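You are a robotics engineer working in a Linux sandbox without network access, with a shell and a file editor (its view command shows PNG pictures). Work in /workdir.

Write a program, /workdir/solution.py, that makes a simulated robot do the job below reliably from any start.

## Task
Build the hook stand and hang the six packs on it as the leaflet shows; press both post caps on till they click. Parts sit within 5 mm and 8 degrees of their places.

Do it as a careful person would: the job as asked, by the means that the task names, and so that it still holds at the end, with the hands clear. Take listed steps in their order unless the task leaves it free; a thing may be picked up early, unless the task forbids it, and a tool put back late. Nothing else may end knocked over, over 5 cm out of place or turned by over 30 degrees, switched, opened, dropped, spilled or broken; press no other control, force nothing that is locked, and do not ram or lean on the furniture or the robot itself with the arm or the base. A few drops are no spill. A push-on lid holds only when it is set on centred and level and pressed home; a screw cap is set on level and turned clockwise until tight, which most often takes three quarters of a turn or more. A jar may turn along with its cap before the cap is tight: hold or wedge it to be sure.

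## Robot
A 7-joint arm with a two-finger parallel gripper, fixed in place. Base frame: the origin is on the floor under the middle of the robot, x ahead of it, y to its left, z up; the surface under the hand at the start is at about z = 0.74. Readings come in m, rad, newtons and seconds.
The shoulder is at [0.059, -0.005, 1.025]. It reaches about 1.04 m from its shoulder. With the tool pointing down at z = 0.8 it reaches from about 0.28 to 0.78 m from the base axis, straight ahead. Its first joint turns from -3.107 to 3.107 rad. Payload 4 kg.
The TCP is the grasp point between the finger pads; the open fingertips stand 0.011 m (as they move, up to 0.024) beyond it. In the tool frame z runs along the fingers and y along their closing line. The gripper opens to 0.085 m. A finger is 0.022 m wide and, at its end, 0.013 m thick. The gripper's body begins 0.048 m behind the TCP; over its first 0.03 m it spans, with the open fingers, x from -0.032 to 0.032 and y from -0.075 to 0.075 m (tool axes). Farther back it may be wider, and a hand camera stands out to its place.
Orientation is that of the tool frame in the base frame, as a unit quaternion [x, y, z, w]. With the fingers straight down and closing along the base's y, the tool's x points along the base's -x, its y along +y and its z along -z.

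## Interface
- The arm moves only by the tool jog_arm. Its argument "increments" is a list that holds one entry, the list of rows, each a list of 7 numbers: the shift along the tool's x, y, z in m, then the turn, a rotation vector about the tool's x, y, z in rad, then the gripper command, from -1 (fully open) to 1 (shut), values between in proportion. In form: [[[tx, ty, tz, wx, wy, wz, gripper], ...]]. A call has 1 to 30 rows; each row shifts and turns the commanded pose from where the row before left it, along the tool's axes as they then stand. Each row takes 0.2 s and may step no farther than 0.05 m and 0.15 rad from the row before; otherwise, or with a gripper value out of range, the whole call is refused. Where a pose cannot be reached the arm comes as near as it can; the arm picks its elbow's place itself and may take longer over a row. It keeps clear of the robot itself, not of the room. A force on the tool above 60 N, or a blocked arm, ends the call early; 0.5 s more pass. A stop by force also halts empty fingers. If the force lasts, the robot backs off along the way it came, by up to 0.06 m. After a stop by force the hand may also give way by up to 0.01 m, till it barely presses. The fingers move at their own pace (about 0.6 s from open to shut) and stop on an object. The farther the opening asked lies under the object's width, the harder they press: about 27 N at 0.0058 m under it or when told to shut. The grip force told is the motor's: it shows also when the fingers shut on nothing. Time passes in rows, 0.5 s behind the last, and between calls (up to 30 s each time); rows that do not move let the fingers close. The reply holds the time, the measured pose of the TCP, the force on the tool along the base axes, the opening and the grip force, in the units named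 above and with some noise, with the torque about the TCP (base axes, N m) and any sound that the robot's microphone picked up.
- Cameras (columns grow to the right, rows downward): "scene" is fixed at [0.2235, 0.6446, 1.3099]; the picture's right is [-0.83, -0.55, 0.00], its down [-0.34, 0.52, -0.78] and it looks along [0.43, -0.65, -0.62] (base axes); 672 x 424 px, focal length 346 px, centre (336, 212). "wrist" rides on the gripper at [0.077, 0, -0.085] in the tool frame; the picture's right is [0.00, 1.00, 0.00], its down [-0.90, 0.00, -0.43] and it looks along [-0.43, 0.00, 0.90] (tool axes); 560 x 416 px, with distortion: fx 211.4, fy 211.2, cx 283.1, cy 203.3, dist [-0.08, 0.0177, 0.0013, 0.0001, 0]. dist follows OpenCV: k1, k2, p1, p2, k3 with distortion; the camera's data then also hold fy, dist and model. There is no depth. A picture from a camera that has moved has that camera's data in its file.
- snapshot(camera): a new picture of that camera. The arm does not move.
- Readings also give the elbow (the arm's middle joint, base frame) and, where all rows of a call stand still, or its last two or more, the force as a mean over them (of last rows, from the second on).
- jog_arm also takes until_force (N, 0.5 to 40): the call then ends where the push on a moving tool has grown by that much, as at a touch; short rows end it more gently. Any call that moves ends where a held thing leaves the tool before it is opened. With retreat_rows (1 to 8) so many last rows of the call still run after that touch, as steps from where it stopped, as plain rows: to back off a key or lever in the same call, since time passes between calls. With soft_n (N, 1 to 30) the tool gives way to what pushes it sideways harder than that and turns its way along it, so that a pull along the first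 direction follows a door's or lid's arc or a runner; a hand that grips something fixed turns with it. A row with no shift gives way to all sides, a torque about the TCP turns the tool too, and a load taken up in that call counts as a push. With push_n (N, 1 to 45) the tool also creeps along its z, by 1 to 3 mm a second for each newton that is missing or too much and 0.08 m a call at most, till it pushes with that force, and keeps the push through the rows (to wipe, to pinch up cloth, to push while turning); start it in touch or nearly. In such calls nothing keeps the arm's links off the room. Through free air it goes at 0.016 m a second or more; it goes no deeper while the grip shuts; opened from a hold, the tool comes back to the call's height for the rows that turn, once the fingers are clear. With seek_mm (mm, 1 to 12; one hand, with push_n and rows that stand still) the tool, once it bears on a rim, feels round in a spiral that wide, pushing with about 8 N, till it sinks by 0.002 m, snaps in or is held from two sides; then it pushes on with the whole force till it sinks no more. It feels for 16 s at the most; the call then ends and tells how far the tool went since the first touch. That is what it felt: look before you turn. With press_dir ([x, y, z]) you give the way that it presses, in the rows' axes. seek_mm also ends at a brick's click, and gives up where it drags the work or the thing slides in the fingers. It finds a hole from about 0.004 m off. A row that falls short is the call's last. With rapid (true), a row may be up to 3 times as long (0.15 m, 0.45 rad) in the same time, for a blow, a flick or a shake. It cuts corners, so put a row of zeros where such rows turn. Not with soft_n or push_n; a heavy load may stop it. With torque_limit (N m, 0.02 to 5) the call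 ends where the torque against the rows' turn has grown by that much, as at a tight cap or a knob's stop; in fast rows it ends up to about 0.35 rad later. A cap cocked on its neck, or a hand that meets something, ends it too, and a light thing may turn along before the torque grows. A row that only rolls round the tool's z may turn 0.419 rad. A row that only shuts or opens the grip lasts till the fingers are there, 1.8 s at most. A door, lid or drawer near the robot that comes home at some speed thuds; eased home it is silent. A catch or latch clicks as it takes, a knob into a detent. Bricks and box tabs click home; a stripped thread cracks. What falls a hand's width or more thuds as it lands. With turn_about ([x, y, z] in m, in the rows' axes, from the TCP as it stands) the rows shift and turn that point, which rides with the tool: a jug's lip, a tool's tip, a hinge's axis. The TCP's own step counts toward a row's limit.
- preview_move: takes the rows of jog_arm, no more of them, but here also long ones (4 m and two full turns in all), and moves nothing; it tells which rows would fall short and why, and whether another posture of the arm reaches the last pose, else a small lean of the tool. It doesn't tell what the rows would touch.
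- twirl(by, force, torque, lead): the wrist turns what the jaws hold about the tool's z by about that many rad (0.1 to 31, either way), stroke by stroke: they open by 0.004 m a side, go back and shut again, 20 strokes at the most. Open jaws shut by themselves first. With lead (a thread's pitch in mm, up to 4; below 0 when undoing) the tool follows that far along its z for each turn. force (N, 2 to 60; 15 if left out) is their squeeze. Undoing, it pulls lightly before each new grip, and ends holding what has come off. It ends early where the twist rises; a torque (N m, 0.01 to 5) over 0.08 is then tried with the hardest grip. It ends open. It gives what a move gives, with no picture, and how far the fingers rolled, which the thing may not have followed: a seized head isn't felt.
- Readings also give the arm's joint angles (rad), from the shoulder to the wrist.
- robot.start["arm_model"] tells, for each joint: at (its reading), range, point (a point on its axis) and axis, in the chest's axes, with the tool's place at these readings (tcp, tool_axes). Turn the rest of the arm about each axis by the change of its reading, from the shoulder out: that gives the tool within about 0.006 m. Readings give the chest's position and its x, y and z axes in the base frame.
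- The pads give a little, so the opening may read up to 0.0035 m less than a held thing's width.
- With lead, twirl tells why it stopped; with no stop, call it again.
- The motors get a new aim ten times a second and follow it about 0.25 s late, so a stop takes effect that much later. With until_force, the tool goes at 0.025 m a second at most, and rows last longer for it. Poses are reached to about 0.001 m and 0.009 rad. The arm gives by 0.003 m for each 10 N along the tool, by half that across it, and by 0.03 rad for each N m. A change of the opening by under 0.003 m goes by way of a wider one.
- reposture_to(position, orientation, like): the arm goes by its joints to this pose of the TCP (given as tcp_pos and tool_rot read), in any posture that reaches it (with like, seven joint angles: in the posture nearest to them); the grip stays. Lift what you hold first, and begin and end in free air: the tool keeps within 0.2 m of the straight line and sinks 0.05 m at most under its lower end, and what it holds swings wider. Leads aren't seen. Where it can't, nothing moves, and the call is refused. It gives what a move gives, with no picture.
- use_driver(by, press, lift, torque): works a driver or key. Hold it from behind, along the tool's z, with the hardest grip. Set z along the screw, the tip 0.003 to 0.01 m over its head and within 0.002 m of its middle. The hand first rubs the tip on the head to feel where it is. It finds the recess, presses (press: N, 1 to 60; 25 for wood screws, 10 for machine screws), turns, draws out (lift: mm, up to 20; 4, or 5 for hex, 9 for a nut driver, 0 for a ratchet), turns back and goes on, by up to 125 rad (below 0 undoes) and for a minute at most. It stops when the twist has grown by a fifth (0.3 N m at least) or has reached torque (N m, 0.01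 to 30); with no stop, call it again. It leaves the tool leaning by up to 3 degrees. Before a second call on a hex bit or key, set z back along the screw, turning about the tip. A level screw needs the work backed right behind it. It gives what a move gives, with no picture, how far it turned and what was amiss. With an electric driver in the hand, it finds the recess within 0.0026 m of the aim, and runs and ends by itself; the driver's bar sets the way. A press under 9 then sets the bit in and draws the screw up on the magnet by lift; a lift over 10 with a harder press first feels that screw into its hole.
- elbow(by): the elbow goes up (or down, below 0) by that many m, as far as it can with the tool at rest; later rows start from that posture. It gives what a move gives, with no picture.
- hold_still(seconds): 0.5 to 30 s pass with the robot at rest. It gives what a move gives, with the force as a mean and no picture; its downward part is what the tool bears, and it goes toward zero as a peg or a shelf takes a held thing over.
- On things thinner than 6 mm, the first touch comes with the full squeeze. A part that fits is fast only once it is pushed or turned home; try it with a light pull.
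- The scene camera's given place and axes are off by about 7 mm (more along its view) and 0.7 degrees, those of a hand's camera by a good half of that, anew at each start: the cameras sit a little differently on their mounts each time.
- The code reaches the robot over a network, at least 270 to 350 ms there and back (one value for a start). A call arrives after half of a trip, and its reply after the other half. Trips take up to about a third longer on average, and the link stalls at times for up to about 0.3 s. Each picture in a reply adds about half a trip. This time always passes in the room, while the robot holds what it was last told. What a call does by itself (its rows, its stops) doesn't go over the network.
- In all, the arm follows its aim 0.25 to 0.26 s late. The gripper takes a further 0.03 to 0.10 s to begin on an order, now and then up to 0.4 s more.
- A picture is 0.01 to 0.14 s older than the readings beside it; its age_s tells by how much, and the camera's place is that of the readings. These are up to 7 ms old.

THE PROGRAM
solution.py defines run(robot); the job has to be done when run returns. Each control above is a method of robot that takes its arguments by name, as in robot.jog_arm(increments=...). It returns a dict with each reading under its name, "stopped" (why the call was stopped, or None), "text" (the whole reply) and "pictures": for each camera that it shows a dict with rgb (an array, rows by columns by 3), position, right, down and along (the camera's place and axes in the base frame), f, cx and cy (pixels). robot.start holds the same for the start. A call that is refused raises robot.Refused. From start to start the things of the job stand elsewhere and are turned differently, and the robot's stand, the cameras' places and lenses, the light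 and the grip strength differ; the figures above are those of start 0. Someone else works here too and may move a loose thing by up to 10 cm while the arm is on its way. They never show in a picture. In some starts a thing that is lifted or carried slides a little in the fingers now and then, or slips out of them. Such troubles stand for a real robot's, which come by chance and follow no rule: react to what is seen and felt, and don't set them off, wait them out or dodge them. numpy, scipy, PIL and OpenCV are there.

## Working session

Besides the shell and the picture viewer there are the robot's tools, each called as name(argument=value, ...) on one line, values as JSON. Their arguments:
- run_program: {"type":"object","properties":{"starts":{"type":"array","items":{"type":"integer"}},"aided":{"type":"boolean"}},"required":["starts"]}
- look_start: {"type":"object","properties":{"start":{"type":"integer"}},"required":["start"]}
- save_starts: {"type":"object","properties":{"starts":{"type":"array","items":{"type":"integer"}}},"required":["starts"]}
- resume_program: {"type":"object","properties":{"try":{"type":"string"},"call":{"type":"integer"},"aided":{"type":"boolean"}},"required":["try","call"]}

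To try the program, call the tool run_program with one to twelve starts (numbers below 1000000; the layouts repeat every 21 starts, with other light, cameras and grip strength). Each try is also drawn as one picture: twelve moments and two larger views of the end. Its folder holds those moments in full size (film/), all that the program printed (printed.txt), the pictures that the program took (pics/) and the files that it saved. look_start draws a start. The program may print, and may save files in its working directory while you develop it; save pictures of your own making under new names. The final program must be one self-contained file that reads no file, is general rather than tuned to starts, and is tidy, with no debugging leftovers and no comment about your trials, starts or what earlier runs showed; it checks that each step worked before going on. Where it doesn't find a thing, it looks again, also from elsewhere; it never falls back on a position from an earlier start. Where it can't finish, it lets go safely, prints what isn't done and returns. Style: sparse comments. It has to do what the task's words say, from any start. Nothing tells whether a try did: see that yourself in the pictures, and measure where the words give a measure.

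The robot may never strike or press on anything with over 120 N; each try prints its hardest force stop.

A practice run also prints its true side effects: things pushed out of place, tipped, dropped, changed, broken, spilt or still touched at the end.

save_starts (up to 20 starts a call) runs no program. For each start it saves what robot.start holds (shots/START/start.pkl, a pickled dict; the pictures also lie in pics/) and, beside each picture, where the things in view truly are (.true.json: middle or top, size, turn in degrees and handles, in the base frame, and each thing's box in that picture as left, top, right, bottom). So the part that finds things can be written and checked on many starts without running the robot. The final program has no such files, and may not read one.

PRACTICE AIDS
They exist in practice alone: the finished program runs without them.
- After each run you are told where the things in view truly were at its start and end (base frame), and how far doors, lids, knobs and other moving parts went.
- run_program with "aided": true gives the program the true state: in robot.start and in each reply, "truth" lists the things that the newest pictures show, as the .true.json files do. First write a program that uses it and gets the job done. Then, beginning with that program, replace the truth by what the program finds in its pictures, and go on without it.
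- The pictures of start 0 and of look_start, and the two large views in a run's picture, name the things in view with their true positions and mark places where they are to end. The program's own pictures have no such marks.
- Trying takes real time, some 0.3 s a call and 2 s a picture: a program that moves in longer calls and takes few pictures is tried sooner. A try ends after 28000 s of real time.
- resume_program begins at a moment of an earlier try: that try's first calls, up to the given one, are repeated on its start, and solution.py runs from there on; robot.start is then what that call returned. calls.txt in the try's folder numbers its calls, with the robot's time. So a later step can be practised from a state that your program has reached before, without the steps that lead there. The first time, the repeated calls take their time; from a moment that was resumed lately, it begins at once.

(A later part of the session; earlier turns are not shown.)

run_program(starts=[159,160,161,162,163,164,165,166,167,168,169,170], aided=true)

```text
start 159: the program ran to its end; ended at 2268 s after 1012 calls; force stops 0; side effects: hook bar was dropped, not set down; hook post0 was dropped, not set down; hook pack blue1 was dropped, not set down; picture: runs/023_start159/film.png
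truly, at the start (base frame, m): hook stand base middle [0.519, 0.065, 0.763], turned -77.0 degrees; notched bar middle [0.435, -0.145, 0.763], turned 0.0 degrees; stand post middle [0.475, -0.277, 0.845], turned -90.0 degrees; stand post middle [0.555, -0.277, 0.845], turned -90.0 degrees; display hook middle [0.536, 0.471, 0.766], turned 122.0 degrees; rim block pack middle [0.358, 0.1, 0.789], turned 12.0 degrees; rim block pack middle [0.289, 0.535, 0.789], turned -177.0 degrees; display hook middle [0.249, 0.45, 0.758], turned -174.0 degrees; drain powder pack middle [0.275, 0.041, 0.789], turned 121.0 degrees; drain powder pack middle [0.329, 0.162, 0.789], turned 110.0 degrees; display hook middle [0.662, 0.384, 0.758], turned 72.0 degrees; camphor tablet pack middle [0.347, 0.444, 0.797], turned 86.0 degrees; camphor tablet pack middle [0.422, 0.317, 0.797], turned -157.0 degrees; header sign middle [0.435, -0.21, 0.801], turned 0.0 degrees; post cap middle [0.68, -0.217, 0.75], turned -158.0 degrees; post cap middle [0.295, -0.08, 0.75], turned -35.0 degrees
truly, at the end (base frame, m): hook stand base middle [0.519, 0.065, 0.763], turned -77.0 degrees; notched bar middle [0.554, 0.073, 0.912], turned 104.0 degrees; stand post middle [0.586, -0.051, 0.845], turned -33.0 degrees; stand post middle [0.526, 0.198, 0.845], turned -78.0 degrees; display hook middle [0.507, 0.062, 0.916], turned -76.0 degrees; rim block pack middle [0.505, 0.143, 0.865], turned -76.0 degrees; rim block pack middle [0.473, 0.136, 0.863], turned 104.0 degrees; display hook middle [0.488, 0.139, 0.916], turned -76.0 degrees; drain powder pack middle [0.493, 0.059, 0.863], turned 104.0 degrees; drain powder pack middle [0.526, 0.067, 0.865], turned 104.0 degrees; display hook middle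 [0.526, -0.015, 0.916], turned -76.0 degrees; camphor tablet pack middle [0.543, -0.011, 0.865], turned 103.0 degrees; camphor tablet pack middle [0.511, -0.019, 0.863], turned 103.0 degrees; header sign middle [0.55, 0.073, 0.948], turned 104.0 degrees; post cap middle [0.522, 0.197, 0.941], turned -97.0 degrees; post cap middle [0.584, -0.051, 0.941], turned 34.0 degrees

start 160: the program ran to its end; ended at 1943 s after 860 calls; force stops 0; side effects: none; picture: runs/023_start160/film.png
truly, at the start (base frame, m): hook stand base middle [0.505, 0.18, 0.763], turned -88.0 degrees; notched bar middle [0.463, -0.022, 0.763], turned 174.0 degrees; stand post middle [0.484, -0.178, 0.845], turned -89.0 degrees; stand post middle [0.564, -0.178, 0.845], turned -89.0 degrees; display hook middle [0.288, 0.296, 0.746], turned -77.0 degrees; rim block pack middle [0.42, 0.613, 0.793], turned 134.0 degrees; rim block pack middle [0.705, 0.425, 0.789], turned -158.0 degrees; display hook middle [0.502, 0.547, 0.766], turned -113.0 degrees; drain powder pack middle [0.251, 0.451, 0.789], turned 89.0 degrees; drain powder pack middle [0.696, 0.536, 0.789], turned -50.0 degrees; display hook middle [0.283, 0.192, 0.758], turned -99.0 degrees; camphor tablet pack middle [0.525, 0.476, 0.797], turned 119.0 degrees; camphor tablet pack middle [0.365, 0.088, 0.789], turned 114.0 degrees; header sign middle [0.444, -0.112, 0.801], turned 1.0 degrees; post cap middle [0.464, -0.254, 0.75], turned -147.0 degrees; post cap middle [0.365, -0.212, 0.758], turned -154.0 degrees
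truly, at the end (base frame, m): hook stand base middle [0.505, 0.18, 0.763], turned -88.0 degrees; notched bar middle [0.541, 0.181, 0.912], turned -88.0 degrees; stand post middle [0.548, 0.053, 0.845], turned -43.0 degrees; stand post middle [0.538, 0.309, 0.845], turned 4.0 degrees; display hook middle [0.493, 0.179, 0.916], turned -88.0 degrees; rim block pack middle [0.474, 0.258, 0.863], turned 92.0 degrees; rim block pack middle [0.507, 0.259, 0.865], turned -87.0 degrees; display hook middle [0.496, 0.098, 0.916], turned -88.0 degrees; drain powder pack middle [0.512, 0.179, 0.865], turned 93.0 degrees; drain powder pack middle [0.478, 0.178, 0.863], turned -88.0 degrees; display hook middle [0.489, 0.259, 0.916], turned -88.0 degrees; camphor tablet pack middle [0.514, 0.099, 0.865], turned 93.0 degrees; camphor tablet pack middle [0.481, 0.098, 0.863], turned 92.0 degrees; header sign middle [0.537, 0.181, 0.948], turned 92.0 degrees; post cap middle [0.534, 0.309, 0.941], turned -81.0 degrees; post cap middle [0.546, 0.053, 0.941], turned -114.0 degrees

start 161: the program ran to its end; ended at 2333 s after 1066 calls; force stops 0; side effects: none; picture: runs/023_start161/film.png
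truly, at the start (base frame, m): hook stand base middle [0.555, 0.056, 0.763], turned 164.0 degrees; notched bar middle [0.529, -0.358, 0.755], turned 169.0 degrees; stand post middle [0.588, -0.275, 0.845], turned -90.0 degrees; stand post middle [0.668, -0.275, 0.845], turned -90.0 degrees; display hook middle [0.566, 0.247, 0.75], turned 32.0 degrees; rim block pack middle [0.444, 0.383, 0.797], turned 83.0 degrees; rim block pack middle [0.529, 0.352, 0.797], turned 174.0 degrees; display hook middle [0.717, 0.374, 0.762], turned -58.0 degrees; drain powder pack middle [0.396, 0.551, 0.789], turned 168.0 degrees; drain powder pack middle [0.348, 0.393, 0.789], turned -2.0 degrees; display hook middle [0.455, 0.306, 0.762], turned 82.0 degrees; camphor tablet pack middle [0.749, 0.516, 0.75], turned -69.0 degrees; camphor tablet pack middle [0.355, 0.291, 0.789], turned 98.0 degrees; header sign middle [0.548, -0.208, 0.801], turned 0.0 degrees; post cap middle [0.359, -0.12, 0.75], turned 2.0 degrees; post cap middle [0.572, -0.165, 0.758], turned 72.0 degrees
truly, at the end (base frame, m): hook stand base middle [0.555, 0.056, 0.763], turned 164.0 degrees; notched bar middle [0.544, 0.021, 0.912], turned 164.0 degrees; stand post middle [0.421, 0.055, 0.845], turned -4.0 degrees; stand post middle [0.667, -0.017, 0.845], turned -93.0 degrees; display hook middle [0.635, 0.044, 0.916], turned 164.0 degrees; rim block pack middle [0.63, 0.027, 0.865], turned -16.0 degrees; rim block pack middle [0.64, 0.061, 0.863], turned 164.0 degrees; display hook middle [0.559, 0.067, 0.916], turned 164.0 degrees; drain powder pack middle [0.563, 0.081, 0.863], turned 164.0 degrees; drain powder pack middle [0.554, 0.049, 0.865], turned -16.0 degrees; display hook middle [0.482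, 0.089, 0.916], turned 164.0 degrees; camphor tablet pack middle [0.487, 0.106, 0.863], turned 163.0 degrees; camphor tablet pack middle [0.477, 0.071, 0.865], turned 164.0 degrees; header sign middle [0.548, -0.208, 0.801], turned 0.0 degrees; post cap middle [0.422, 0.057, 0.941], turned -75.0 degrees; post cap middle [0.667, -0.015, 0.941], turned 104.0 degrees
Stopped: wall clock. Not done: the front green pack, the header sign
The hand could not be taken clear: wall clock.

start 162: the program ran to its end; ended at 2571 s after 1036 calls; force stops 0; side effects: none; picture: runs/023_start162/film.png
truly, at the start (base frame, m): hook stand base middle [0.615, 0.187, 0.763], turned -98.0 degrees; notched bar middle [0.385, -0.034, 0.763], turned 101.0 degrees; stand post middle [0.575, -0.177, 0.845], turned -90.0 degrees; stand post middle [0.655, -0.177, 0.845], turned -90.0 degrees; display hook middle [0.749, 0.467, 0.758], turned 173.0 degrees; rim block pack middle [0.543, 0.424, 0.797], turned -157.0 degrees; rim block pack middle [0.439, 0.637, 0.779], turned -25.0 degrees; display hook middle [0.777, 0.567, 0.758], turned 55.0 degrees; drain powder pack middle [0.477, 0.171, 0.789], turned 6.0 degrees; drain powder pack middle [0.319, 0.431, 0.75], turned 31.0 degrees; display hook middle [0.582, 0.545, 0.766], turned 105.0 degrees; camphor tablet pack middle [0.613, 0.394, 0.797], turned -67.0 degrees; camphor tablet pack middle [0.437, 0.26, 0.789], turned -93.0 degrees; header sign middle [0.535, -0.11, 0.801], turned 0.0 degrees; post cap middle [0.715, -0.128, 0.75], turned 146.0 degrees; post cap middle [0.531, -0.184, 0.758], turned -92.0 degrees
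truly, at the end (base frame, m): hook stand base middle [0.615, 0.187, 0.763], turned -98.0 degrees; notched bar middle [0.654, 0.182, 0.912], turned 82.0 degrees; stand post middle [0.637, 0.055, 0.845], turned -82.0 degrees; stand post middle [0.672, 0.309, 0.845], turned -24.0 degrees; display hook middle [0.617, 0.267, 0.918], turned -98.0 degrees; rim block pack middle [0.543, 0.424, 0.797], turned -157.0 degrees; rim block pack middle [0.439, 0.637, 0.779], turned -25.0 degrees; display hook middle [0.607, 0.189, 0.918], turned -98.0 degrees; drain powder pack middle [0.374, 0.298, 0.789], turned 61.0 degrees; drain powder pack middle [0.319, 0.431, 0.75], turned 31.0 degrees; display hook middle [0.402, 0.123, 0.748], turned -41.0 degrees; camphor tablet pack middle [0.613, 0.394, 0.797], turned -67.0 degrees; camphor tablet pack middle [0.437, 0.26, 0.789], turned -93.0 degrees; header sign middle [0.518, -0.11, 0.801], turned 0.0 degrees; post cap middle [0.637, 0.055, 0.941], turned 170.0 degrees; post cap middle [0.672, 0.309, 0.941], turned -71.0 degrees
Stopped: wall clock. Not done: a hook, the rear blue pack, the rear orange pack, the rear green pack, the front blue pack, the front orange pack, the front green pack, the header sign
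The hand could not be taken clear: wall clock.

start 163: the program ran to its end; ended at 1652 s after 760 calls; force stops 0; side effects: none; picture: runs/023_start163/film.png
truly, at the start (base frame, m): hook stand base middle [0.473, 0.077, 0.763], turned -92.0 degrees; notched bar middle [0.433, -0.146, 0.763], turned -3.0 degrees; stand post middle [0.466, -0.28, 0.845], turned -93.0 degrees; stand post middle [0.546, -0.284, 0.845], turned -93.0 degrees; display hook middle [0.488, 0.459, 0.765], turned 180.0 degrees; rim block pack middle [0.324, 0.058, 0.789], turned 170.0 degrees; rim block pack middle [0.439, 0.453, 0.797], turned -82.0 degrees; display hook middle [0.61, 0.43, 0.758], turned -1.0 degrees; drain powder pack middle [0.258, 0.41, 0.789], turned 87.0 degrees; drain powder pack middle [0.285, 0.595, 0.789], turned 176.0 degrees; display hook middle [0.619, 0.217, 0.746], turned 93.0 degrees; camphor tablet pack middle [0.346, 0.195, 0.789], turned 25.0 degrees; camphor tablet pack middle [0.34, 0.116, 0.789], turned 132.0 degrees; header sign middle [0.429, -0.211, 0.801], turned -3.0 degrees; post cap middle [0.717, -0.265, 0.75], turned -20.0 degrees; post cap middle [0.294, -0.055, 0.75], turned -143.0 degrees
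truly, at the end (base frame, m): hook stand base middle [0.473, 0.077, 0.763], turned -92.0 degrees; notched bar middle [0.508, 0.075, 0.912], turned 87.0 degrees; stand post middle [0.516, 0.203, 0.845], turned 17.0 degrees; stand post middle [0.505, -0.053, 0.845], turned -90.0 degrees; display hook middle [0.464, 0.157, 0.916], turned -93.0 degrees; rim block pack middle [0.448, 0.158, 0.863], turned 88.0 degrees; rim block pack middle [0.483, 0.157, 0.865], turned -92.0 degrees; display hook middle [0.46, 0.077, 0.916], turned -93.0 degrees; drain powder pack middle [0.481, 0.077, 0.865], turned 88.0 degrees; drain powder pack middle [0.444, 0.079, 0.863], turned 87.0 degrees; display hook middle [0.457, -0.003, 0.916], turned -93.0 degrees; camphor tablet pack middle [0.476, -0.004, 0.865], turned 88.0 degrees; camphor tablet pack middle [0.442, -0.002, 0.863], turned -92.0 degrees; header sign middle [0.506, 0.074, 0.948], turned 87.0 degrees; post cap middle [0.514, 0.203, 0.941], turned 11.0 degrees; post cap middle [0.502, -0.052, 0.941], turned 172.0 degrees

start 164: the program ran to its end; ended at 1844 s after 861 calls; force stops 0; side effects: none; picture: runs/023_start164/film.png
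truly, at the start (base frame, m): hook stand base middle [0.286, 0.402, 0.763], turned -134.0 degrees; notched bar middle [0.516, 0.24, 0.763], turned 45.0 degrees; stand post middle [0.638, 0.175, 0.845], turned -45.0 degrees; stand post middle [0.694, 0.232, 0.845], turned -45.0 degrees; display hook middle [0.112, 0.694, 0.766], turned 108.0 degrees; rim block pack middle [0.158, 0.616, 0.797], turned 98.0 degrees; rim block pack middle [0.306, 0.744, 0.781], turned 128.0 degrees; display hook middle [-0.011, 0.642, 0.758], turned 137.0 degrees; drain powder pack middle [0.213, 0.483, 0.789], turned -149.0 degrees; drain powder pack middle [0.213, 0.664, 0.797], turned -128.0 degrees; display hook middle [0.172, 0.572, 0.755], turned -93.0 degrees; camphor tablet pack middle [0.032, 0.457, 0.789], turned 171.0 degrees; camphor tablet pack middle [0.367, 0.313, 0.789], turned -106.0 degrees; header sign middle [0.562, 0.194, 0.801], turned 45.0 degrees; post cap middle [0.348, 0.176, 0.75], turned 131.0 degrees; post cap middle [0.778, 0.256, 0.75], turned -172.0 degrees
truly, at the end (base frame, m): hook stand base middle [0.286, 0.402, 0.763], turned -134.0 degrees; notched bar middle [0.311, 0.379, 0.912], turned 46.0 degrees; stand post middle [0.224, 0.285, 0.845], turned -14.0 degrees; stand post middle [0.403, 0.468, 0.845], turned 14.0 degrees; display hook middle [0.333, 0.47, 0.916], turned -134.0 degrees; rim block pack middle [0.346, 0.457, 0.865], turned 46.0 degrees; rim block pack middle [0.323, 0.48, 0.863], turned -135.0 degrees; display hook middle [0.278, 0.413, 0.916], turned -134.0 degrees; drain powder pack middle [0.291, 0.4, 0.865], turned -134.0 degrees; drain powder pack middle [0.266, 0.424, 0.862], turned -134.0 degrees; display hook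 middle [0.22, 0.354, 0.916], turned -134.0 degrees; camphor tablet pack middle [0.21, 0.365, 0.863], turned 46.0 degrees; camphor tablet pack middle [0.234, 0.342, 0.865], turned 46.0 degrees; header sign middle [0.31, 0.381, 0.948], turned 46.0 degrees; post cap middle [0.222, 0.288, 0.941], turned 159.0 degrees; post cap middle [0.4, 0.471, 0.941], turned -157.0 degrees

start 165: the program ran to its end; ended at 2263 s after 1029 calls; force stops 0; side effects: none; picture: runs/023_start165/film.png
truly, at the start (base frame, m): hook stand base middle [0.47, 0.136, 0.763], turned -92.0 degrees; notched bar middle [0.49, -0.049, 0.755], turned 0.0 degrees; stand post middle [0.475, -0.227, 0.845], turned -90.0 degrees; stand post middle [0.555, -0.227, 0.845], turned -90.0 degrees; display hook middle [0.398, 0.523, 0.752], turned 59.0 degrees; rim block pack middle [0.728, 0.508, 0.789], turned -92.0 degrees; rim block pack middle [0.244, 0.335, 0.793], turned -22.0 degrees; display hook middle [0.387, 0.352, 0.773], turned -49.0 degrees; drain powder pack middle [0.529, 0.393, 0.797], turned -3.0 degrees; drain powder pack middle [0.342, 0.195, 0.789], turned 50.0 degrees; display hook middle [0.603, 0.164, 0.758], turned 1.0 degrees; camphor tablet pack middle [0.309, 0.606, 0.756], turned -30.0 degrees; camphor tablet pack middle [0.274, 0.239, 0.789], turned 143.0 degrees; header sign middle [0.435, -0.16, 0.801], turned 0.0 degrees; post cap middle [0.265, 0.054, 0.75], turned 77.0 degrees; post cap middle [0.483, -0.124, 0.758], turned 122.0 degrees
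truly, at the end (base frame, m): hook stand base middle [0.47, 0.136, 0.763], turned -92.0 degrees; notched bar middle [0.506, 0.135, 0.912], turned 88.0 degrees; stand post middle [0.504, 0.007, 0.845], turned -45.0 degrees; stand post middle [0.513, 0.263, 0.845], turned 25.0 degrees; display hook middle [0.455, 0.057, 0.916], turned -92.0 degrees; rim block pack middle [0.447, 0.217, 0.863], turned -92.0 degrees; rim block pack middle [0.479, 0.216, 0.865], turned 89.0 degrees; display hook middle [0.461, 0.217, 0.916], turned -92.0 degrees; drain powder pack middle [0.478, 0.136, 0.865], turned -91.0 degrees; drain powder pack middle [0.443, 0.138, 0.863], turned -92.0 degrees; display hook middle [0.458, 0.137, 0.916], turned -92.0 degrees; camphor tablet pack middle [0.44, 0.058, 0.863], turned -92.0 degrees; camphor tablet pack middle [0.473, 0.056, 0.865], turned -92.0 degrees; header sign middle [0.503, 0.134, 0.948], turned 88.0 degrees; post cap middle [0.502, 0.007, 0.941], turned 2.0 degrees; post cap middle [0.51, 0.263, 0.941], turned -170.0 degrees

start 166: the program ran to its end; ended at 2275 s after 1030 calls; force stops 0; side effects: none; picture: runs/023_start166/film.png
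truly, at the start (base frame, m): hook stand base middle [0.546, 0.219, 0.763], turned -96.0 degrees; notched bar middle [0.491, 0.003, 0.763], turned -2.0 degrees; stand post middle [0.525, -0.13, 0.845], turned -92.0 degrees; stand post middle [0.605, -0.133, 0.845], turned -92.0 degrees; display hook middle [0.664, 0.645, 0.75], turned -111.0 degrees; rim block pack middle [0.476, 0.57, 0.797], turned 80.0 degrees; rim block pack middle [0.327, 0.715, 0.789], turned -7.0 degrees; display hook middle [0.381, 0.525, 0.772], turned -95.0 degrees; drain powder pack middle [0.476, 0.465, 0.797], turned 16.0 degrees; drain powder pack middle [0.403, 0.289, 0.789], turned -105.0 degrees; display hook middle [0.734, 0.525, 0.758], turned 65.0 degrees; camphor tablet pack middle [0.328, 0.329, 0.789], turned -117.0 degrees; camphor tablet pack middle [0.639, 0.418, 0.797], turned 110.0 degrees; header sign middle [0.488, -0.061, 0.801], turned -2.0 degrees; post cap middle [0.315, 0.112, 0.75], turned -175.0 degrees; post cap middle [0.378, -0.209, 0.75], turned 177.0 degrees
truly, at the end (base frame, m): hook stand base middle [0.546, 0.219, 0.763], turned -96.0 degrees; notched bar middle [0.581, 0.216, 0.912], turned 84.0 degrees; stand post middle [0.596, 0.343, 0.845], turned -5.0 degrees; stand post middle [0.571, 0.089, 0.845], turned 138.0 degrees; display hook middle [0.526, 0.142, 0.916], turned -96.0 degrees; rim block pack middle [0.524, 0.301, 0.863], turned -95.0 degrees; rim block pack middle [0.561, 0.298, 0.865], turned -95.0 degrees; display hook middle [0.541, 0.3, 0.916], turned -96.0 degrees; drain powder pack middle [0.553, 0.219, 0.865], turned -95.0 degrees; drain powder pack middle [0.518, 0.222, 0.863], turned -95.0 degrees; display hook middle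 [0.533, 0.221, 0.916], turned -96.0 degrees; camphor tablet pack middle [0.543, 0.141, 0.865], turned -95.0 degrees; camphor tablet pack middle [0.511, 0.144, 0.863], turned 84.0 degrees; header sign middle [0.579, 0.216, 0.948], turned 84.0 degrees; post cap middle [0.593, 0.344, 0.941], turned -60.0 degrees; post cap middle [0.569, 0.089, 0.941], turned -99.0 degrees

start 167: the program ran to its end; ended at 2447 s after 1067 calls; force stops 0; side effects: none; picture: runs/023_start167/film.png
truly, at the start (base frame, m): hook stand base middle [0.506, 0.128, 0.763], turned -99.0 degrees; notched bar middle [0.43, -0.098, 0.763], turned -3.0 degrees; stand post middle [0.463, -0.232, 0.845], turned -93.0 degrees; stand post middle [0.543, -0.237, 0.845], turned -93.0 degrees; display hook middle [0.309, 0.342, 0.772], turned -179.0 degrees; rim block pack middle [0.257, 0.442, 0.794], turned -180.0 degrees; rim block pack middle [0.449, 0.385, 0.797], turned 70.0 degrees; display hook middle [0.626, 0.451, 0.758], turned -6.0 degrees; drain powder pack middle [0.336, 0.129, 0.789], turned 49.0 degrees; drain powder pack middle [0.261, 0.261, 0.789], turned 122.0 degrees; display hook middle [0.489, 0.459, 0.766], turned 86.0 degrees; camphor tablet pack middle [0.297, 0.609, 0.789], turned 110.0 degrees; camphor tablet pack middle [0.334, 0.252, 0.789], turned 25.0 degrees; header sign middle [0.426, -0.163, 0.801], turned -3.0 degrees; post cap middle [0.622, -0.182, 0.75], turned 11.0 degrees; post cap middle [0.6, -0.271, 0.751], turned 99.0 degrees
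truly, at the end (base frame, m): hook stand base middle [0.506, 0.128, 0.763], turned -99.0 degrees; notched bar middle [0.542, 0.123, 0.912], turned 81.0 degrees; stand post middle [0.525, -0.004, 0.845], turned -78.0 degrees; stand post middle [0.563, 0.249, 0.845], turned -167.0 degrees; display hook middle [0.482, 0.05, 0.916], turned -99.0 degrees; rim block pack middle [0.525, 0.206, 0.865], turned 81.0 degrees; rim block pack middle [0.49, 0.211, 0.863], turned 81.0 degrees; display hook middle [0.495, 0.131, 0.916], turned -99.0 degrees; drain powder pack middle [0.481, 0.133, 0.863], turned 81.0 degrees; drain powder pack middle [0.515, 0.128, 0.865], turned 81.0 degrees; display hook middle [0.507, 0.209, 0.916], turned -99.0 degrees; camphor tablet pack middle [0.5, 0.048, 0.865], turned 82.0 degrees; camphor tablet pack middle [0.467, 0.052, 0.863], turned -98.0 degrees; header sign middle [0.539, 0.123, 0.948], turned 81.0 degrees; post cap middle [0.523, -0.003, 0.941], turned -84.0 degrees; post cap middle [0.561, 0.25, 0.941], turned 40.0 degrees
Stopped: wall clock. Not done: 
The hand could not be taken clear: wall clock.

start 168: the program ran to its end; ended at 2101 s after 896 calls; force stops 0; side effects: none; picture: runs/023_start168/film.png
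truly, at the start (base frame, m): hook stand base middle [0.509, 0.039, 0.763], turned 177.0 degrees; notched bar middle [0.465, -0.153, 0.763], turned -1.0 degrees; stand post middle [0.502, -0.286, 0.845], turned -91.0 degrees; stand post middle [0.582, -0.288, 0.845], turned -91.0 degrees; display hook middle [0.726, 0.488, 0.758], turned 107.0 degrees; rim block pack middle [0.685, 0.266, 0.78], turned 92.0 degrees; rim block pack middle [0.418, 0.171, 0.789], turned 119.0 degrees; display hook middle [0.495, 0.479, 0.765], turned -158.0 degrees; drain powder pack middle [0.559, 0.205, 0.789], turned 77.0 degrees; drain powder pack middle [0.496, 0.189, 0.789], turned -137.0 degrees; display hook middle [0.534, 0.321, 0.766], turned -112.0 degrees; camphor tablet pack middle [0.349, 0.203, 0.789], turned 110.0 degrees; camphor tablet pack middle [0.76, 0.315, 0.789], turned -140.0 degrees; header sign middle [0.463, -0.218, 0.801], turned -1.0 degrees; post cap middle [0.614, -0.306, 0.758], turned 6.0 degrees; post cap middle [0.385, -0.079, 0.75], turned 172.0 degrees
truly, at the end (base frame, m): hook stand base middle [0.509, 0.039, 0.763], turned 177.0 degrees; notched bar middle [0.508, 0.004, 0.912], turned -2.0 degrees; stand post middle [0.38, 0.007, 0.845], turned -44.0 degrees; stand post middle [0.636, -0.004, 0.845], turned -91.0 degrees; display hook middle [0.431, 0.055, 0.916], turned 178.0 degrees; rim block pack middle [0.591, 0.064, 0.863], turned -2.0 degrees; rim block pack middle [0.589, 0.031, 0.865], turned 178.0 degrees; display hook middle [0.511, 0.052, 0.916], turned 178.0 degrees; drain powder pack middle [0.51, 0.032, 0.865], turned -2.0 degrees; drain powder pack middle [0.511, 0.068, 0.863], turned 178.0 degrees; display hook middle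 [0.59, 0.049, 0.916], turned 178.0 degrees; camphor tablet pack middle [0.43, 0.035, 0.865], turned 178.0 degrees; camphor tablet pack middle [0.432, 0.071, 0.863], turned 177.0 degrees; header sign middle [0.508, 0.006, 0.948], turned -2.0 degrees; post cap middle [0.636, 0.0, 0.941], turned 44.0 degrees; post cap middle [0.38, 0.009, 0.941], turned -143.0 degrees

start 169: the program ran to its end; ended at 2270 s after 1031 calls; force stops 0; side effects: hook sign is still touched; picture: runs/023_start169/film.png
truly, at the start (base frame, m): hook stand base middle [0.52, 0.111, 0.763], turned -93.0 degrees; notched bar middle [0.494, -0.103, 0.763], turned -3.0 degrees; stand post middle [0.526, -0.237, 0.845], turned -93.0 degrees; stand post middle [0.606, -0.242, 0.845], turned -93.0 degrees; display hook middle [0.271, 0.396, 0.746], turned -99.0 degrees; rim block pack middle [0.452, 0.296, 0.789], turned 180.0 degrees; rim block pack middle [0.461, 0.47, 0.797], turned 96.0 degrees; display hook middle [0.631, 0.268, 0.761], turned -176.0 degrees; drain powder pack middle [0.33, 0.086, 0.789], turned -111.0 degrees; drain powder pack middle [0.333, 0.195, 0.789], turned 154.0 degrees; display hook middle [0.635, 0.554, 0.761], turned 110.0 degrees; camphor tablet pack middle [0.419, 0.576, 0.789], turned -24.0 degrees; camphor tablet pack middle [0.306, 0.556, 0.789], turned 80.0 degrees; header sign middle [0.49, -0.168, 0.801], turned -3.0 degrees; post cap middle [0.39, 0.019, 0.75], turned 179.0 degrees; post cap middle [0.347, -0.32, 0.75], turned 168.0 degrees
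truly, at the end (base frame, m): hook stand base middle [0.52, 0.111, 0.763], turned -93.0 degrees; notched bar middle [0.554, 0.109, 0.912], turned 87.0 degrees; stand post middle [0.564, 0.237, 0.845], turned -63.0 degrees; stand post middle [0.55, -0.019, 0.845], turned -94.0 degrees; display hook middle [0.51, 0.192, 0.916], turned -93.0 degrees; rim block pack middle [0.529, 0.19, 0.865], turned -93.0 degrees; rim block pack middle [0.495, 0.192, 0.863], turned 87.0 degrees; display hook middle [0.506, 0.113, 0.916], turned -93.0 degrees; drain powder pack middle [0.491, 0.113, 0.863], turned -93.0 degrees; drain powder pack middle [0.525, 0.112, 0.865], turned 87.0 degrees; display hook middle [0.502, 0.032, 0.916], turned -93.0 degrees; camphor tablet pack middle [0.487, 0.034, 0.863], turned -93.0 degrees; camphor tablet pack middle [0.519, 0.032, 0.865], turned 87.0 degrees; header sign middle [0.552, 0.109, 0.99], turned 87.0 degrees; post cap middle [0.547, -0.018, 0.941], turned -5.0 degrees; post cap middle [0.56, 0.237, 0.941], turned -99.0 degrees
Stopped: wall clock. Not done: the header sign
The hand could not be taken clear: wall clock.

start 170: the program ran to its end; ended at 1540 s after 697 calls; force stops 0; side effects: none; picture: runs/023_start170/film.png
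truly, at the start (base frame, m): hook stand base middle [0.55, 0.07, 0.763], turned -95.0 degrees; notched bar middle [0.307, -0.247, 0.755], turned -87.0 degrees; stand post middle [0.525, -0.277, 0.845], turned -90.0 degrees; stand post middle [0.605, -0.277, 0.845], turned -90.0 degrees; display hook middle [0.398, 0.357, 0.772], turned -139.0 degrees; rim block pack middle [0.355, 0.02, 0.789], turned 73.0 degrees; rim block pack middle [0.4, 0.486, 0.797], turned -90.0 degrees; display hook middle [0.706, 0.402, 0.746], turned 132.0 degrees; drain powder pack middle [0.327, 0.112, 0.789], turned 132.0 degrees; drain powder pack middle [0.315, 0.251, 0.789], turned 147.0 degrees; display hook middle [0.48, 0.331, 0.766], turned -174.0 degrees; camphor tablet pack middle [0.308, 0.415, 0.789], turned -85.0 degrees; camphor tablet pack middle [0.396, 0.191, 0.789], turned 78.0 degrees; header sign middle [0.485, -0.21, 0.801], turned 0.0 degrees; post cap middle [0.672, -0.334, 0.75], turned -31.0 degrees; post cap middle [0.528, -0.358, 0.75], turned 116.0 degrees
truly, at the end (base frame, m): hook stand base middle [0.55, 0.07, 0.763], turned -95.0 degrees; notched bar middle [0.587, 0.066, 0.912], turned -95.0 degrees; stand post middle [0.577, -0.061, 0.845], turned -79.0 degrees; stand post middle [0.6, 0.194, 0.845], turned -17.0 degrees; display hook middle [0.539, 0.071, 0.916], turned -95.0 degrees; rim block pack middle [0.53, 0.152, 0.863], turned 85.0 degrees; rim block pack middle [0.564, 0.148, 0.865], turned -95.0 degrees; display hook middle [0.531, -0.008, 0.916], turned -95.0 degrees; drain powder pack middle [0.524, 0.072, 0.863], turned 84.0 degrees; drain powder pack middle [0.558, 0.069, 0.865], turned 85.0 degrees; display hook middle [0.546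, 0.15, 0.916], turned -95.0 degrees; camphor tablet pack middle [0.55, -0.01, 0.865], turned -95.0 degrees; camphor tablet pack middle [0.517, -0.007, 0.863], turned -95.0 degrees; header sign middle [0.584, 0.066, 0.948], turned 85.0 degrees; post cap middle [0.575, -0.061, 0.941], turned -13.0 degrees; post cap middle [0.598, 0.194, 0.941], turned -146.0 degrees
```

```bash
cd /workdir; for s in 159 160 161 162 163 164 165 166 167 168 169 170; do echo "== $s: $(tail -1 runs/023_start$s/log.txt)"; grep -h "STAGED\|TROUBLE\|!!\|nudge \|blocked" runs/023_start$s/log.txt | cut -c1-130 | awk '{$3="";print}' | head -24; done
```

```text
== 159: 1006 2267s c196 w49 end MB 283 
112 266s  w6 STAGED post [51.7 -662.1 327.2]
113 271s  w6 TROUBLE the part left the fingers None
248 612s  w13 TROUBLE the part does not go in None
338 822s  w18 STAGED bar [87.2 -387.2 272.7]
339 830s  w18 TROUBLE the part left the fingers None
623 1460s  w32 STAGED pack [-41.4 -10.8 235.1]
624 1466s  w32 TROUBLE the part left the fingers None
== 160: 854 1942s c157 w42 end MB 280 
173 418s  w9 STAGED cap [10.7 -720.5 156.2]
174 424s  w9 TROUBLE the part left the fingers None
320 737s  w16 STAGED hook [-80.2 -117.9 229.3]
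321 745s  w16 TROUBLE the part left the fingers None
734 1682s  w37 STAGED sign [14.2 -588.8 169.8]
735 1687s  w37 TROUBLE the part left the fingers None
== 161: 1058 2333s c196 w50 end MB 283 
149 340s  w7 STAGED bar [-32.2 -718.2 121.4]
150 345s  w8 TROUBLE the part left the fingers None
259 555s  w12 STAGED cap [-45.8 -449.5 337.8]
260 560s  w12 TROUBLE the part left the fingers None
339 736s  w16 STAGED hook [-31.7 -36.9 201.6]
340 744s  w16 TROUBLE the part left the fingers None
487 1078s  w24 !! jog_arm None stopped in row 2: the held thing left the tool; the commanded pose is now the measured one
487 1078s  w24 TROUBLE the part left the fingers stopped in row 2: the held thing left the tool; the commanded pose is now the
654 1466s  w32 STAGED pack [126.1 -248.9 174.5]
655 1471s  w32 TROUBLE the part left the fingers None
955 2104s  w46 !! reposture_to thud the held thing left the tool; the commanded pose is now the measured one
955 2104s  w46 TROUBLE the part left the fingers the held thing left the tool; the commanded pose is now the measured one
== 162: 1028 2571s c344 w50 end MB 312 
136 305s  w6 STAGED bar [-154.2 -476.7 135.0]
137 310s  w6 TROUBLE the part left the fingers None
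201 451s  w9 STAGED cap [-6.3 -667.7 105.4]
202 455s  w9 TROUBLE the part left the fingers None
354 774s  w16 STAGED hook [21.4 -318.0 370.1]
355 778s  w16 TROUBLE the part left the fingers None
409 921s  w18 TROUBLE the part cannot be put there as it is held None
473 1067s  w21 blocked hook inf None
473 1067s  w22 nudge hook 14.59 [-0.000 -0.080 0.000]
540 1245s  w25 blocked hook inf None
540 1245s  w26 nudge hook 15.06 [-0.057 -0.057 0.000]
885 2204s  w43 blocked hook inf orange
923 2285s  w45 blocked hook 10.53 None
923 2285s  w45 nudge hook 11.13 [0.045 0.000 0.000]
943 2374s  w47 blocked hook 10.94 sign
961 2409s  w47 STAGED sign [-6.8 -587.6 171.9]
962 2413s  w47 TROUBLE the part left the fingers None
== 163: 758 1651s c136 w34 end MB 274 
339 754s  w16 STAGED hook [-3.1 -60.5 121.3]
340 758s  w16 TROUBLE the part left the fingers None
== 164: 861 1844s c161 w38 end MB 272 
152 329s  w7 !! reposture_to thud None
152 329s  w7 TROUBLE the part left the fingers None
== 165: 1025 2262s c185 w46 end MB 281 
183 412s  w9 STAGED cap [29.2 -539.4 159.4]
184 417s  w9 TROUBLE the part left the fingers None
406 889s  w19 !! reposture_to thud the held thing left the tool; the commanded pose is now the measured one
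406 889s  w19 TROUBLE the part left the fingers the held thing left the tool; the commanded pose is now the measured one
604 1332s  w28 !! reposture_to None the held thing left the tool; the commanded pose is now the measured one
604 1332s  w28 TROUBLE the part left the fingers the held thing left the tool; the commanded pose is now the measured one
846 1855s  w38 STAGED sign [13.2 -592.9 222.4]
847 1860s  w38 TROUBLE the part left the fingers None
== 166: 1026 2275s c202 w46 end MB 306 
67 157s  w3 STAGED post [125.5 -662.6 278.8]
68 162s  w3 TROUBLE the part left the fingers None
177 428s  w9 TROUBLE the part is not held as it should be None
251 603s  w13 !! jog_arm None stopped in row 5: the held thing left the tool; the commanded pose is now the measured one
251 603s  w13 TROUBLE the part left the fingers stopped in row 5: the held thing left the tool; the commanded pose is now the m
485 1082s  w23 blocked hook 9.10 None
602 1346s  w28 STAGED pack [-39.7 -168.3 190.6]
603 1351s  w28 TROUBLE the part left the fingers None
775 1740s  w36 !! reposture_to thud the held thing left the tool; the commanded pose is now the measured one
775 1740s  w36 TROUBLE the part left the fingers the held thing left the tool; the commanded pose is now the measured one
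== 167: 1059 2446s c253 w50 end MB 291 
70 176s  w4 STAGED post [110.9 -665.6 264.0]
71 181s  w4 TROUBLE the part left the fingers None
115 284s  w6 !! reposture_to None the held thing left the tool; the commanded pose is now the measured one
115 284s  w6 TROUBLE the part left the fingers the held thing left the tool; the commanded pose is now the measured one
291 680s  w14 STAGED cap [200.0 -382.1 259.6]
292 685s  w14 TROUBLE the part left the fingers None
384 901s  w19 blocked cap inf None
384 901s  w20 nudge cap 6.18 [-0.017 -0.042 0.000]
637 1504s  w32 STAGED pack [-22.0 -150.5 210.8]
638 1510s  w32 TROUBLE the part left the fingers None
959 2229s  w46 STAGED sign [3.4 -594.8 276.9]
960 2235s  w46 TROUBLE the part left the fingers None
== 168: 892 2100s c168 w42 end MB 283 
269 600s  w12 STAGED hook [21.5 53.9 106.8]
270 605s  w12 TROUBLE the part left the fingers None
465 1064s  w22 STAGED pack [-11.0 -189.0 165.3]
466 1070s  w22 TROUBLE the part left the fingers None
613 1439s  w29 !! reposture_to thud the held thing left the tool; the commanded pose is now the measured one
613 1439s  w29 TROUBLE the part left the fingers the held thing left the tool; the commanded pose is now the measured one
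== 169: 1029 2270s c248 w50 end MB 284 
220 480s  w10 STAGED cap [-8.8 -416.9 267.7]
221 485s  w10 TROUBLE the part left the fingers None
253 542s  w12 blocked cap inf None
253 542s  w13 nudge cap 6.20 [-0.057 -0.057 0.000]
311 715s  w17 !! jog_arm thud stopped in row 11: the held thing left the tool; the commanded pose is now the measured one
311 715s  w17 TROUBLE the part left the fingers stopped in row 11: the held thing left the tool; the commanded pose is now the
383 882s  w20 !! reposture_to thud the held thing left the tool; the commanded pose is now the measured one
383 882s  w20 TROUBLE the part left the fingers the held thing left the tool; the commanded pose is now the measured one
861 1916s  w43 TROUBLE the part cannot be put there as it is held None
864 1925s  w43 !! reposture_to thud the held thing left the tool; the commanded pose is now the measured one
== 170: 697 1540s c130 w32 end MB 271 
```

```bash
cd /workdir && cat tmp/lr.sh; tmp/lr.sh 023_start162 354 700 150
```

```text
#!/bin/bash
# lr.sh run a b [width]
awk -v a=$2 -v b=$3 '($1+0>=a && $1+0<=b) || ($1+0==0 && p) {print; p=1; next} {p=0}' /workdir/runs/$1/log.txt | sed 's/stopped in row \([0-9]*\): the force on the tool changed[^[]*/STOP\1 /; s/ c[0-9]* w[0-9]*//; s/\(\.[0-9]\)[0-9][0-9]\([] ]\)/\1\2/g' | cut -c1-${4:-150}
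354 774s STAGED hook [21.4 -318.0 370.1] 
355 778s TROUBLE the part left the fingers None 
363 796s candidate hook 0.52 [0.7 0.4 0.7]  <err 100.2,112.7,-123.5 t31/3>
372 822s inspect hook 0.00 0.12 0.00 0.05 True  <err 115.3,107.3,-116.6 t89/3>
372 822s candidate hook 0.43 [0.7 0.1 0.7]  <err 107.3,-125.6,-142.1 t26/3>
382 854s inspect hook 0.15 0.49 0.52 0.24 True  <err 37.0,-8.4,27.6 t12/166>
382 854s review 
391 880s lean 0.57 [-0.2 39.5 172.0] 
391 880s sight hook 0.61 1.11 0.28 [1.1 -0.1 -0.0 4.3 -2.3 -0.5]  <err 1.1,0.1,-0.9 t3/3>
391 880s site hook inf inf 
391 880s --- a hook 
399 897s inspect hook 0.47 0.46 True  <err 1.6,0.9,-0.3 t4/4>
399 897s plan hook 5.94 25 True 40 1.02 
403 910s pick hook 25 0.64 [0.4 7.6] [0.1 0.2 -0.1 1.9 -1.9 -1.6]  <err 1.5,1.0,-0.4 t4/4>
408 919s grip None 12.80 12.60 31.70 [0.2 -0.3 -0.1] [0.2 0.3 0.2 4.2 1.0 2.5] 
409 921s TROUBLE the part cannot be put there as it is held None 
415 937s in hand 0.77 0.77 [-0.2 0.0 -0.1 -1.2 -3.3 1.3]  <err 1.0,0.9,-0.2 t4/4>
417 942s set down STOP8 [0.3 0.0 -0.3 -0.2 -3.0 -2.6] 
420 947s review 
429 970s lean 0.57 [-0.2 39.5 172.0] 
429 970s sight hook 0.55 1.11 0.23 [1.1 -0.1 0.0 3.3 -2.2 0.8]  <err 1.1,0.0,-0.7 t3/3>
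429 970s site hook 0.18 0.18 
429 970s --- a hook 
436 989s inspect hook 0.53 0.53 True  <err 1.4,0.8,-0.4 t4/4>
436 989s neighbour orange 0.75 0.50  <err 0.9,0.7,0.1 t0/0>
436 989s plan hook 1.54 10 False 40 1.08 
441 1003s pick hook 10 0.61 [0.4 7.7] [-0.4 0.1 -0.1 -2.4 -3.5 4.2]  <err 1.5,0.5,-0.4 t4/4>
445 1010s grip None 12.80 12.80 31.90 [-0.1 0.1 0.7] [0.2 -0.2 -0.4 1.3 -1.9 -0.4] 
451 1024s in hand 0.54 0.61 [-0.0 0.2 1.6 -1.5 0.3 -0.3]  <err 0.8,0.3,-1.8 t0/0>
451 1024s stand 0.89 0.46 [-0.0 -0.3 -0.0 0.0 -0.0 -0.9] 
455 1032s in 0 True [1.0 0.5 0.8 -8.7 -0.0 1.1] [0.5 -0.5 0.7] False 
465 1051s lean 0.43 [-0.2 39.2 172.0] 
465 1051s sight hook 0.58 0.85 0.63 [-0.1 -0.1 -0.2 11.0 0.6 -0.2]  <err 0.9,0.0,-1.5 t3/3>
465 1051s --- a hook 
473 1067s inspect hook 0.49 0.69 True  <err 32.5,-0.5,19.2 t12/166>
473 1067s blocked hook inf None 
473 1067s nudge hook 14.59 [-0.0 -0.0 0.0] 
477 1105s nudged False [0.5 -86.3 0.4] [-0.4 0.4 0.3] 
479 1107s --- a hook 
488 1124s inspect hook 0.00 0.13 True  <err 64.6,-72.1,6.2 t94/160>
497 1144s candidate hook 0.52 [0.7 0.1 0.7]  <err 13.0,-14.5,13.3 t90/160>
507 1167s inspect hook 0.39 0.37 0.41 0.49 True  <err 5.6,-3.8,17.7 t53/160>
514 1184s inspect hook 0.19 0.42 0.30 0.33 True  <err 15.9,3.8,15.7 t15/160>
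524 1209s candidate hook 0.47 [0.7 0.1 0.7]  <err 16.7,-2.9,24.5 t18/160>
532 1230s inspect hook 0.42 0.48 0.48 0.25 True  <err 15.2,-4.1,21.8 t15/160>
540 1245s inspect hook 0.35 0.63 True  <err 26.8,-3.4,21.8 t15/160>
540 1245s blocked hook inf None 
540 1245s nudge hook 15.06 [-0.0 -0.0 0.0] 
547 1294s nudged False [-60.3 -60.8 0.1] [-0.2 0.1 1.0] 
549 1297s site hook 0.29 0.62 
562 1333s inspect hook 0.00 0.16 True  <err 24.7,-6.8,7.8 t91/162>
573 1364s candidate hook 0.34 [0.5 0.1 0.7]  <err -91.5,7.7,25.6 t30/162>
583 1392s inspect hook 0.00 0.00 0.04 0.24 True  <err -104.5,48.8,34.9 t67/162>
583 1392s candidate hook 0.33 [0.7 -0.0 0.7]  <err 106.1,-171.0,13.7 t9/162>
591 1413s inspect hook 0.00 0.00 0.00 0.04 True  <err 141.2,-112.1,41.1 t95/162>
591 1413s candidate hook 0.32 [0.7 -0.0 0.7]  <err 70.6,-157.0,41.8 t96/162>
599 1430s inspect hook 0.00 0.00 0.00 0.05 True  <err 144.5,-183.1,-122.0 t76/3>
607 1452s candidate hook 0.18 [0.5 0.1 0.7]  <err -86.4,85.9,19.8 t21/162>
607 1452s candidate hook 0.11 [0.5 0.2 0.7]  <err -78.3,108.0,1.8 t166/162>
607 1452s candidate hook 0.09 [0.5 0.1 0.7]  <err -85.4,64.3,5.0 t170/162>
621 1488s candidate hook 0.21 [0.5 0.2 0.7]  <err -51.7,9.3,-128.0 t27/3>
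621 1488s candidate hook 0.19 [0.5 0.0 0.7]  <err -83.7,43.7,19.3 t56/162>
621 1488s candidate hook 0.13 [0.5 0.2 0.7]  <err -51.5,38.0,-165.2 t162/3>
628 1508s candidate hook 0.25 [0.6 0.0 0.7]  <err 2.4,0.2,1.8 t161/162>
628 1508s candidate hook 0.17 [0.5 0.1 0.7]  <err -77.0,22.4,43.7 t134/162>
628 1508s candidate hook 0.16 [0.5 0.1 0.7]  <err -86.0,49.1,5.2 t161/162>
636 1526s candidate hook 0.21 [0.5 0.0 0.7]  <err -29.7,6.3,27.5 t78/162>
636 1526s candidate hook 0.21 [0.6 0.0 0.7]  <err 2.3,0.6,1.5 t161/162>
636 1526s candidate hook 0.16 [0.5 0.3 0.7]  <err -41.9,-12.6,-162.2 t96/3>
642 1544s candidate hook 0.46 [0.4 -0.2 0.7]  <err -210.2,-332.7,13.1 t78/162>
649 1561s inspect hook 0.00 0.00 0.00 0.07 True  <err -165.2,-474.4,-139.0 t39/3>
649 1561s candidate hook 0.29 [0.4 -0.2 0.7]  <err -162.3,-394.1,-125.9 t128/3>
649 1561s candidate hook 0.00 [0.3 -0.1 0.7]  <err -258.3,-404.6,-157.1 t0/3>
657 1582s candidate hook 0.31 [0.5 0.1 0.7]  <err -83.0,77.8,18.9 t13/162>
665 1604s inspect hook 0.00 0.01 0.00 0.00 True  <err -79.3,118.1,0.0 t88/162>
665 1604s candidate hook 0.18 [0.5 0.1 0.7]  <err -86.0,95.9,2.2 t164/162>
665 1604s candidate hook 0.16 [0.5 0.1 0.7]  <err -90.5,51.2,51.9 t102/162>
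671 1620s candidate hook 0.17 [0.5 0.1 0.7]  <err -55.2,-62.1,-114.6 t99/3>
671 1620s candidate hook 0.11 [0.4 0.1 0.8]  <err -112.5,-11.1,-127.5 t98/3>
671 1620s candidate hook 0.11 [0.5 0.1 0.7]  <err -59.4,-59.2,-160.4 t163/3>
682 1648s candidate hook 0.15 [0.5 0.1 0.7]  <err -49.1,28.0,-150.6 t2/3>
682 1648s candidate hook 0.00 [0.9 0.1 0.8]  <err 310.2,-33.1,-124.4 t72/3>
682 1648s candidate hook 0.00 [0.9 0.2 0.7]  <err 306.8,-14.0,-118.7 t67/3>
690 1671s candidate hook 0.35 [0.3 0.3 0.7]  <err -258.5,167.4,-158.8 t51/3>
696 1693s inspect hook 0.01 0.13 0.12 0.10 True  <err -267.6,176.8,-165.5 t90/3>
696 1693s candidate hook 0.32 [0.3 0.4 0.7]  <err -259.1,129.9,-154.8 t83/3>
```

```bash
cd /workdir && cat tmp/t93.py; cat tmp/t95.py; cat tmp/t68.py; grep -n "HOOK\b\|^ROD\|HOOK =" src/b_models.py; sed -n '/^ROD/,/^PACK/p' src/b_models.py
```

```text
exec(open('tmp/t68.py').read())
# usage: t93 name mm run:call ...   shows the inspect pictures of the last inspect at or before the call
name,mm=sys.argv[1],float(sys.argv[2]); ims=[]
for a in sys.argv[3:]:
    run,c=a.split(':'); R=Rec(run); e=[e for e in R.ev('inspect',name) if e['call']<=int(c)][-1]; T=e['part'][1]; K=KINDS[name]
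    print(a,e['call'],(apply(inv(e[os.environ.get('F','board')]),apply(T,K.body.centre))*1000).round(),(e[os.environ.get('F','board')][:3,:3].T@T[:3,2]).round(2),[( (apply(inv(e[os.environ.get('F','board')]),np.array(c)*MM)*1000).round().tolist(),t,y) for c,t,y in tr(R,[k for k in R.snaps if k<=e['call']][-1],name)])
    for p in R.before(e['call'],2):
        im,s,off=zoom(p,apply(T,K.body.centre),mm,400); wire(im,p,K.body.solids[:8],T,s,off=off); ims.append(im)
tile(ims,4)
exec(open('tmp/t68.py').read())
run,name,a,n,mm=sys.argv[1],sys.argv[2],int(sys.argv[3]),int(sys.argv[4]),float(sys.argv[5]); R=Rec(run); ims=[]; pick=int(os.environ.get('I',0))
near=np.array(eval(os.environ['AT']))
for k in [k for k in R.snaps if k>a]:
    p=R.pic(k); t=[np.array(c)*MM for c,_,_ in tr(R,k,name) if np.linalg.norm(np.array(c)*MM-near)<.06]
    if t and p.in_frame(p.pixels(np.array(t)))[0]:
        im=zoom(p,t[0],mm,400)[0]; cv2.putText(im,str(k),(5,20),0,.6,(255,0,255),2); ims.append(im)
    if len(ims)>=n: break
tile(ims,4)
exec(open('tmp/dev.py').read())
def hist(R,name,a=0,b=9999,F=np.eye(4)):
    last=None
    for k in R.snaps:
        if not a<=k<=b: continue
        t=[(apply(inv(F),np.array(c)*MM)*1000).round().astype(int).tolist()+[ti] for c,ti,y in tr(R,k,name)]
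        new=[x for x in t if last is None or all(np.abs(np.subtract(x,y)).max()>6 for y in last)]
        if new: print('  ',name,k,new)
        last=(last or [])+new
117:ROD = np.array([[0, -6.4, 8], [0, -88.4, 8], [0, -100.5, 15]])
128:HOOK = Shape([slab(9.5, [(s * 6.4, 0), (s * 5.6, 0), (s * 3.4, 4), (s * 3.4, CLIP_DEPTH), (s * 6.4, CLIP_DEPTH)])
ROD = np.array([[0, -6.4, 8], [0, -88.4, 8], [0, -100.5, 15]])

BASE = Shape([box(150, 75, (0, PLATE))] + [upright(s * POST_X, POST_Y, (PLATE, SOCKET_TOP), 15) for s in (-1, 1)],
             step=5, patch=0)
STRIP = Shape([box(135, (-69, -47), (PLATE - 0.1, PLATE))], step=5, patch=8)
POST = Shape([upright(0, 0, (0, SHOULDER), 8), upright(0, 0, (SHOULDER, POST_LENGTH - 5, POST_LENGTH), (5, 5, 3))], step=4)
BAR = Shape([box(117, 3, (0, NOTCH_FLOOR))] + [upright(s * POST_X, 0, (0, 30), 11.5) for s in (-1, 1)]
            + [Solid([(x, y, z) for y in (-3, 3) for x, z in
                      ((a, NOTCH_FLOOR), (b, NOTCH_FLOOR), (a + 2, 29), (b - 2, 29))])
               for a, b in ((-119, -91), (-69, -51), (-29, -11), (11, 29), (51, 69), (91, 119))], step=4)
CAP = Shape([upright(0, 0, (0, 16, 20), (11, 11, 7))], patch=4)
HOOK = Shape([slab(9.5, [(s * 6.4, 0), (s * 5.6, 0), (s * 3.4, 4), (s * 3.4, CLIP_DEPTH), (s * 6.4, CLIP_DEPTH)])
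              for s in (-1, 1)]
             + [box(9.5, 6.4, (CLIP_DEPTH, 25)), box(9.5, 3, (25, 41)),
                rod(ROD[:2], ROD_RADIUS), rod(ROD[1:], ROD_RADIUS)], step=2, patch=4)
PACK = Shape([box(25, 10, (0, 66)), box(25, 1, (66, 98))],
```

```bash
cd /workdir && export OMP_NUM_THREADS=1 OPENBLAS_NUM_THREADS=1; F=tray python3 tmp/t93.py hook 170 023_start162:382 023_start162:473 023_start162:507 023_start162:540
```

```text
023_start162:382 382 [ 195. -338.   44.] [-0.07 -0.2   0.98] [([82.0, -211.0, 178.0], 3, -98.0), ([241.0, 89.0, 18.0], 4, 55.0), ([158.0, -329.0, 17.0], 166, -94.0)]
023_start162:473 473 [ 191. -330.   36.] [ 0.21 -0.    0.98] [([81.0, -211.0, 178.0], 3, -98.0), ([71.0, -289.0, 178.0], 3, -98.0), ([158.0, -329.0, 17.0], 166, -94.0)]
023_start162:507 507 [ 161. -337.   30.] [ 0.26 -0.76  0.6 ] [([81.0, -211.0, 178.0], 3, -98.0), ([70.0, -289.0, 178.0], 3, -98.0), ([155.0, -333.0, 12.0], 160, -98.0)]
023_start162:540 540 [ 182. -337.   34.] [ 0.26 -0.04  0.97] [([81.0, -211.0, 178.0], 3, -98.0), ([70.0, -289.0, 178.0], 3, -98.0), ([155.0, -333.0, 12.0], 160, -98.0)]
```

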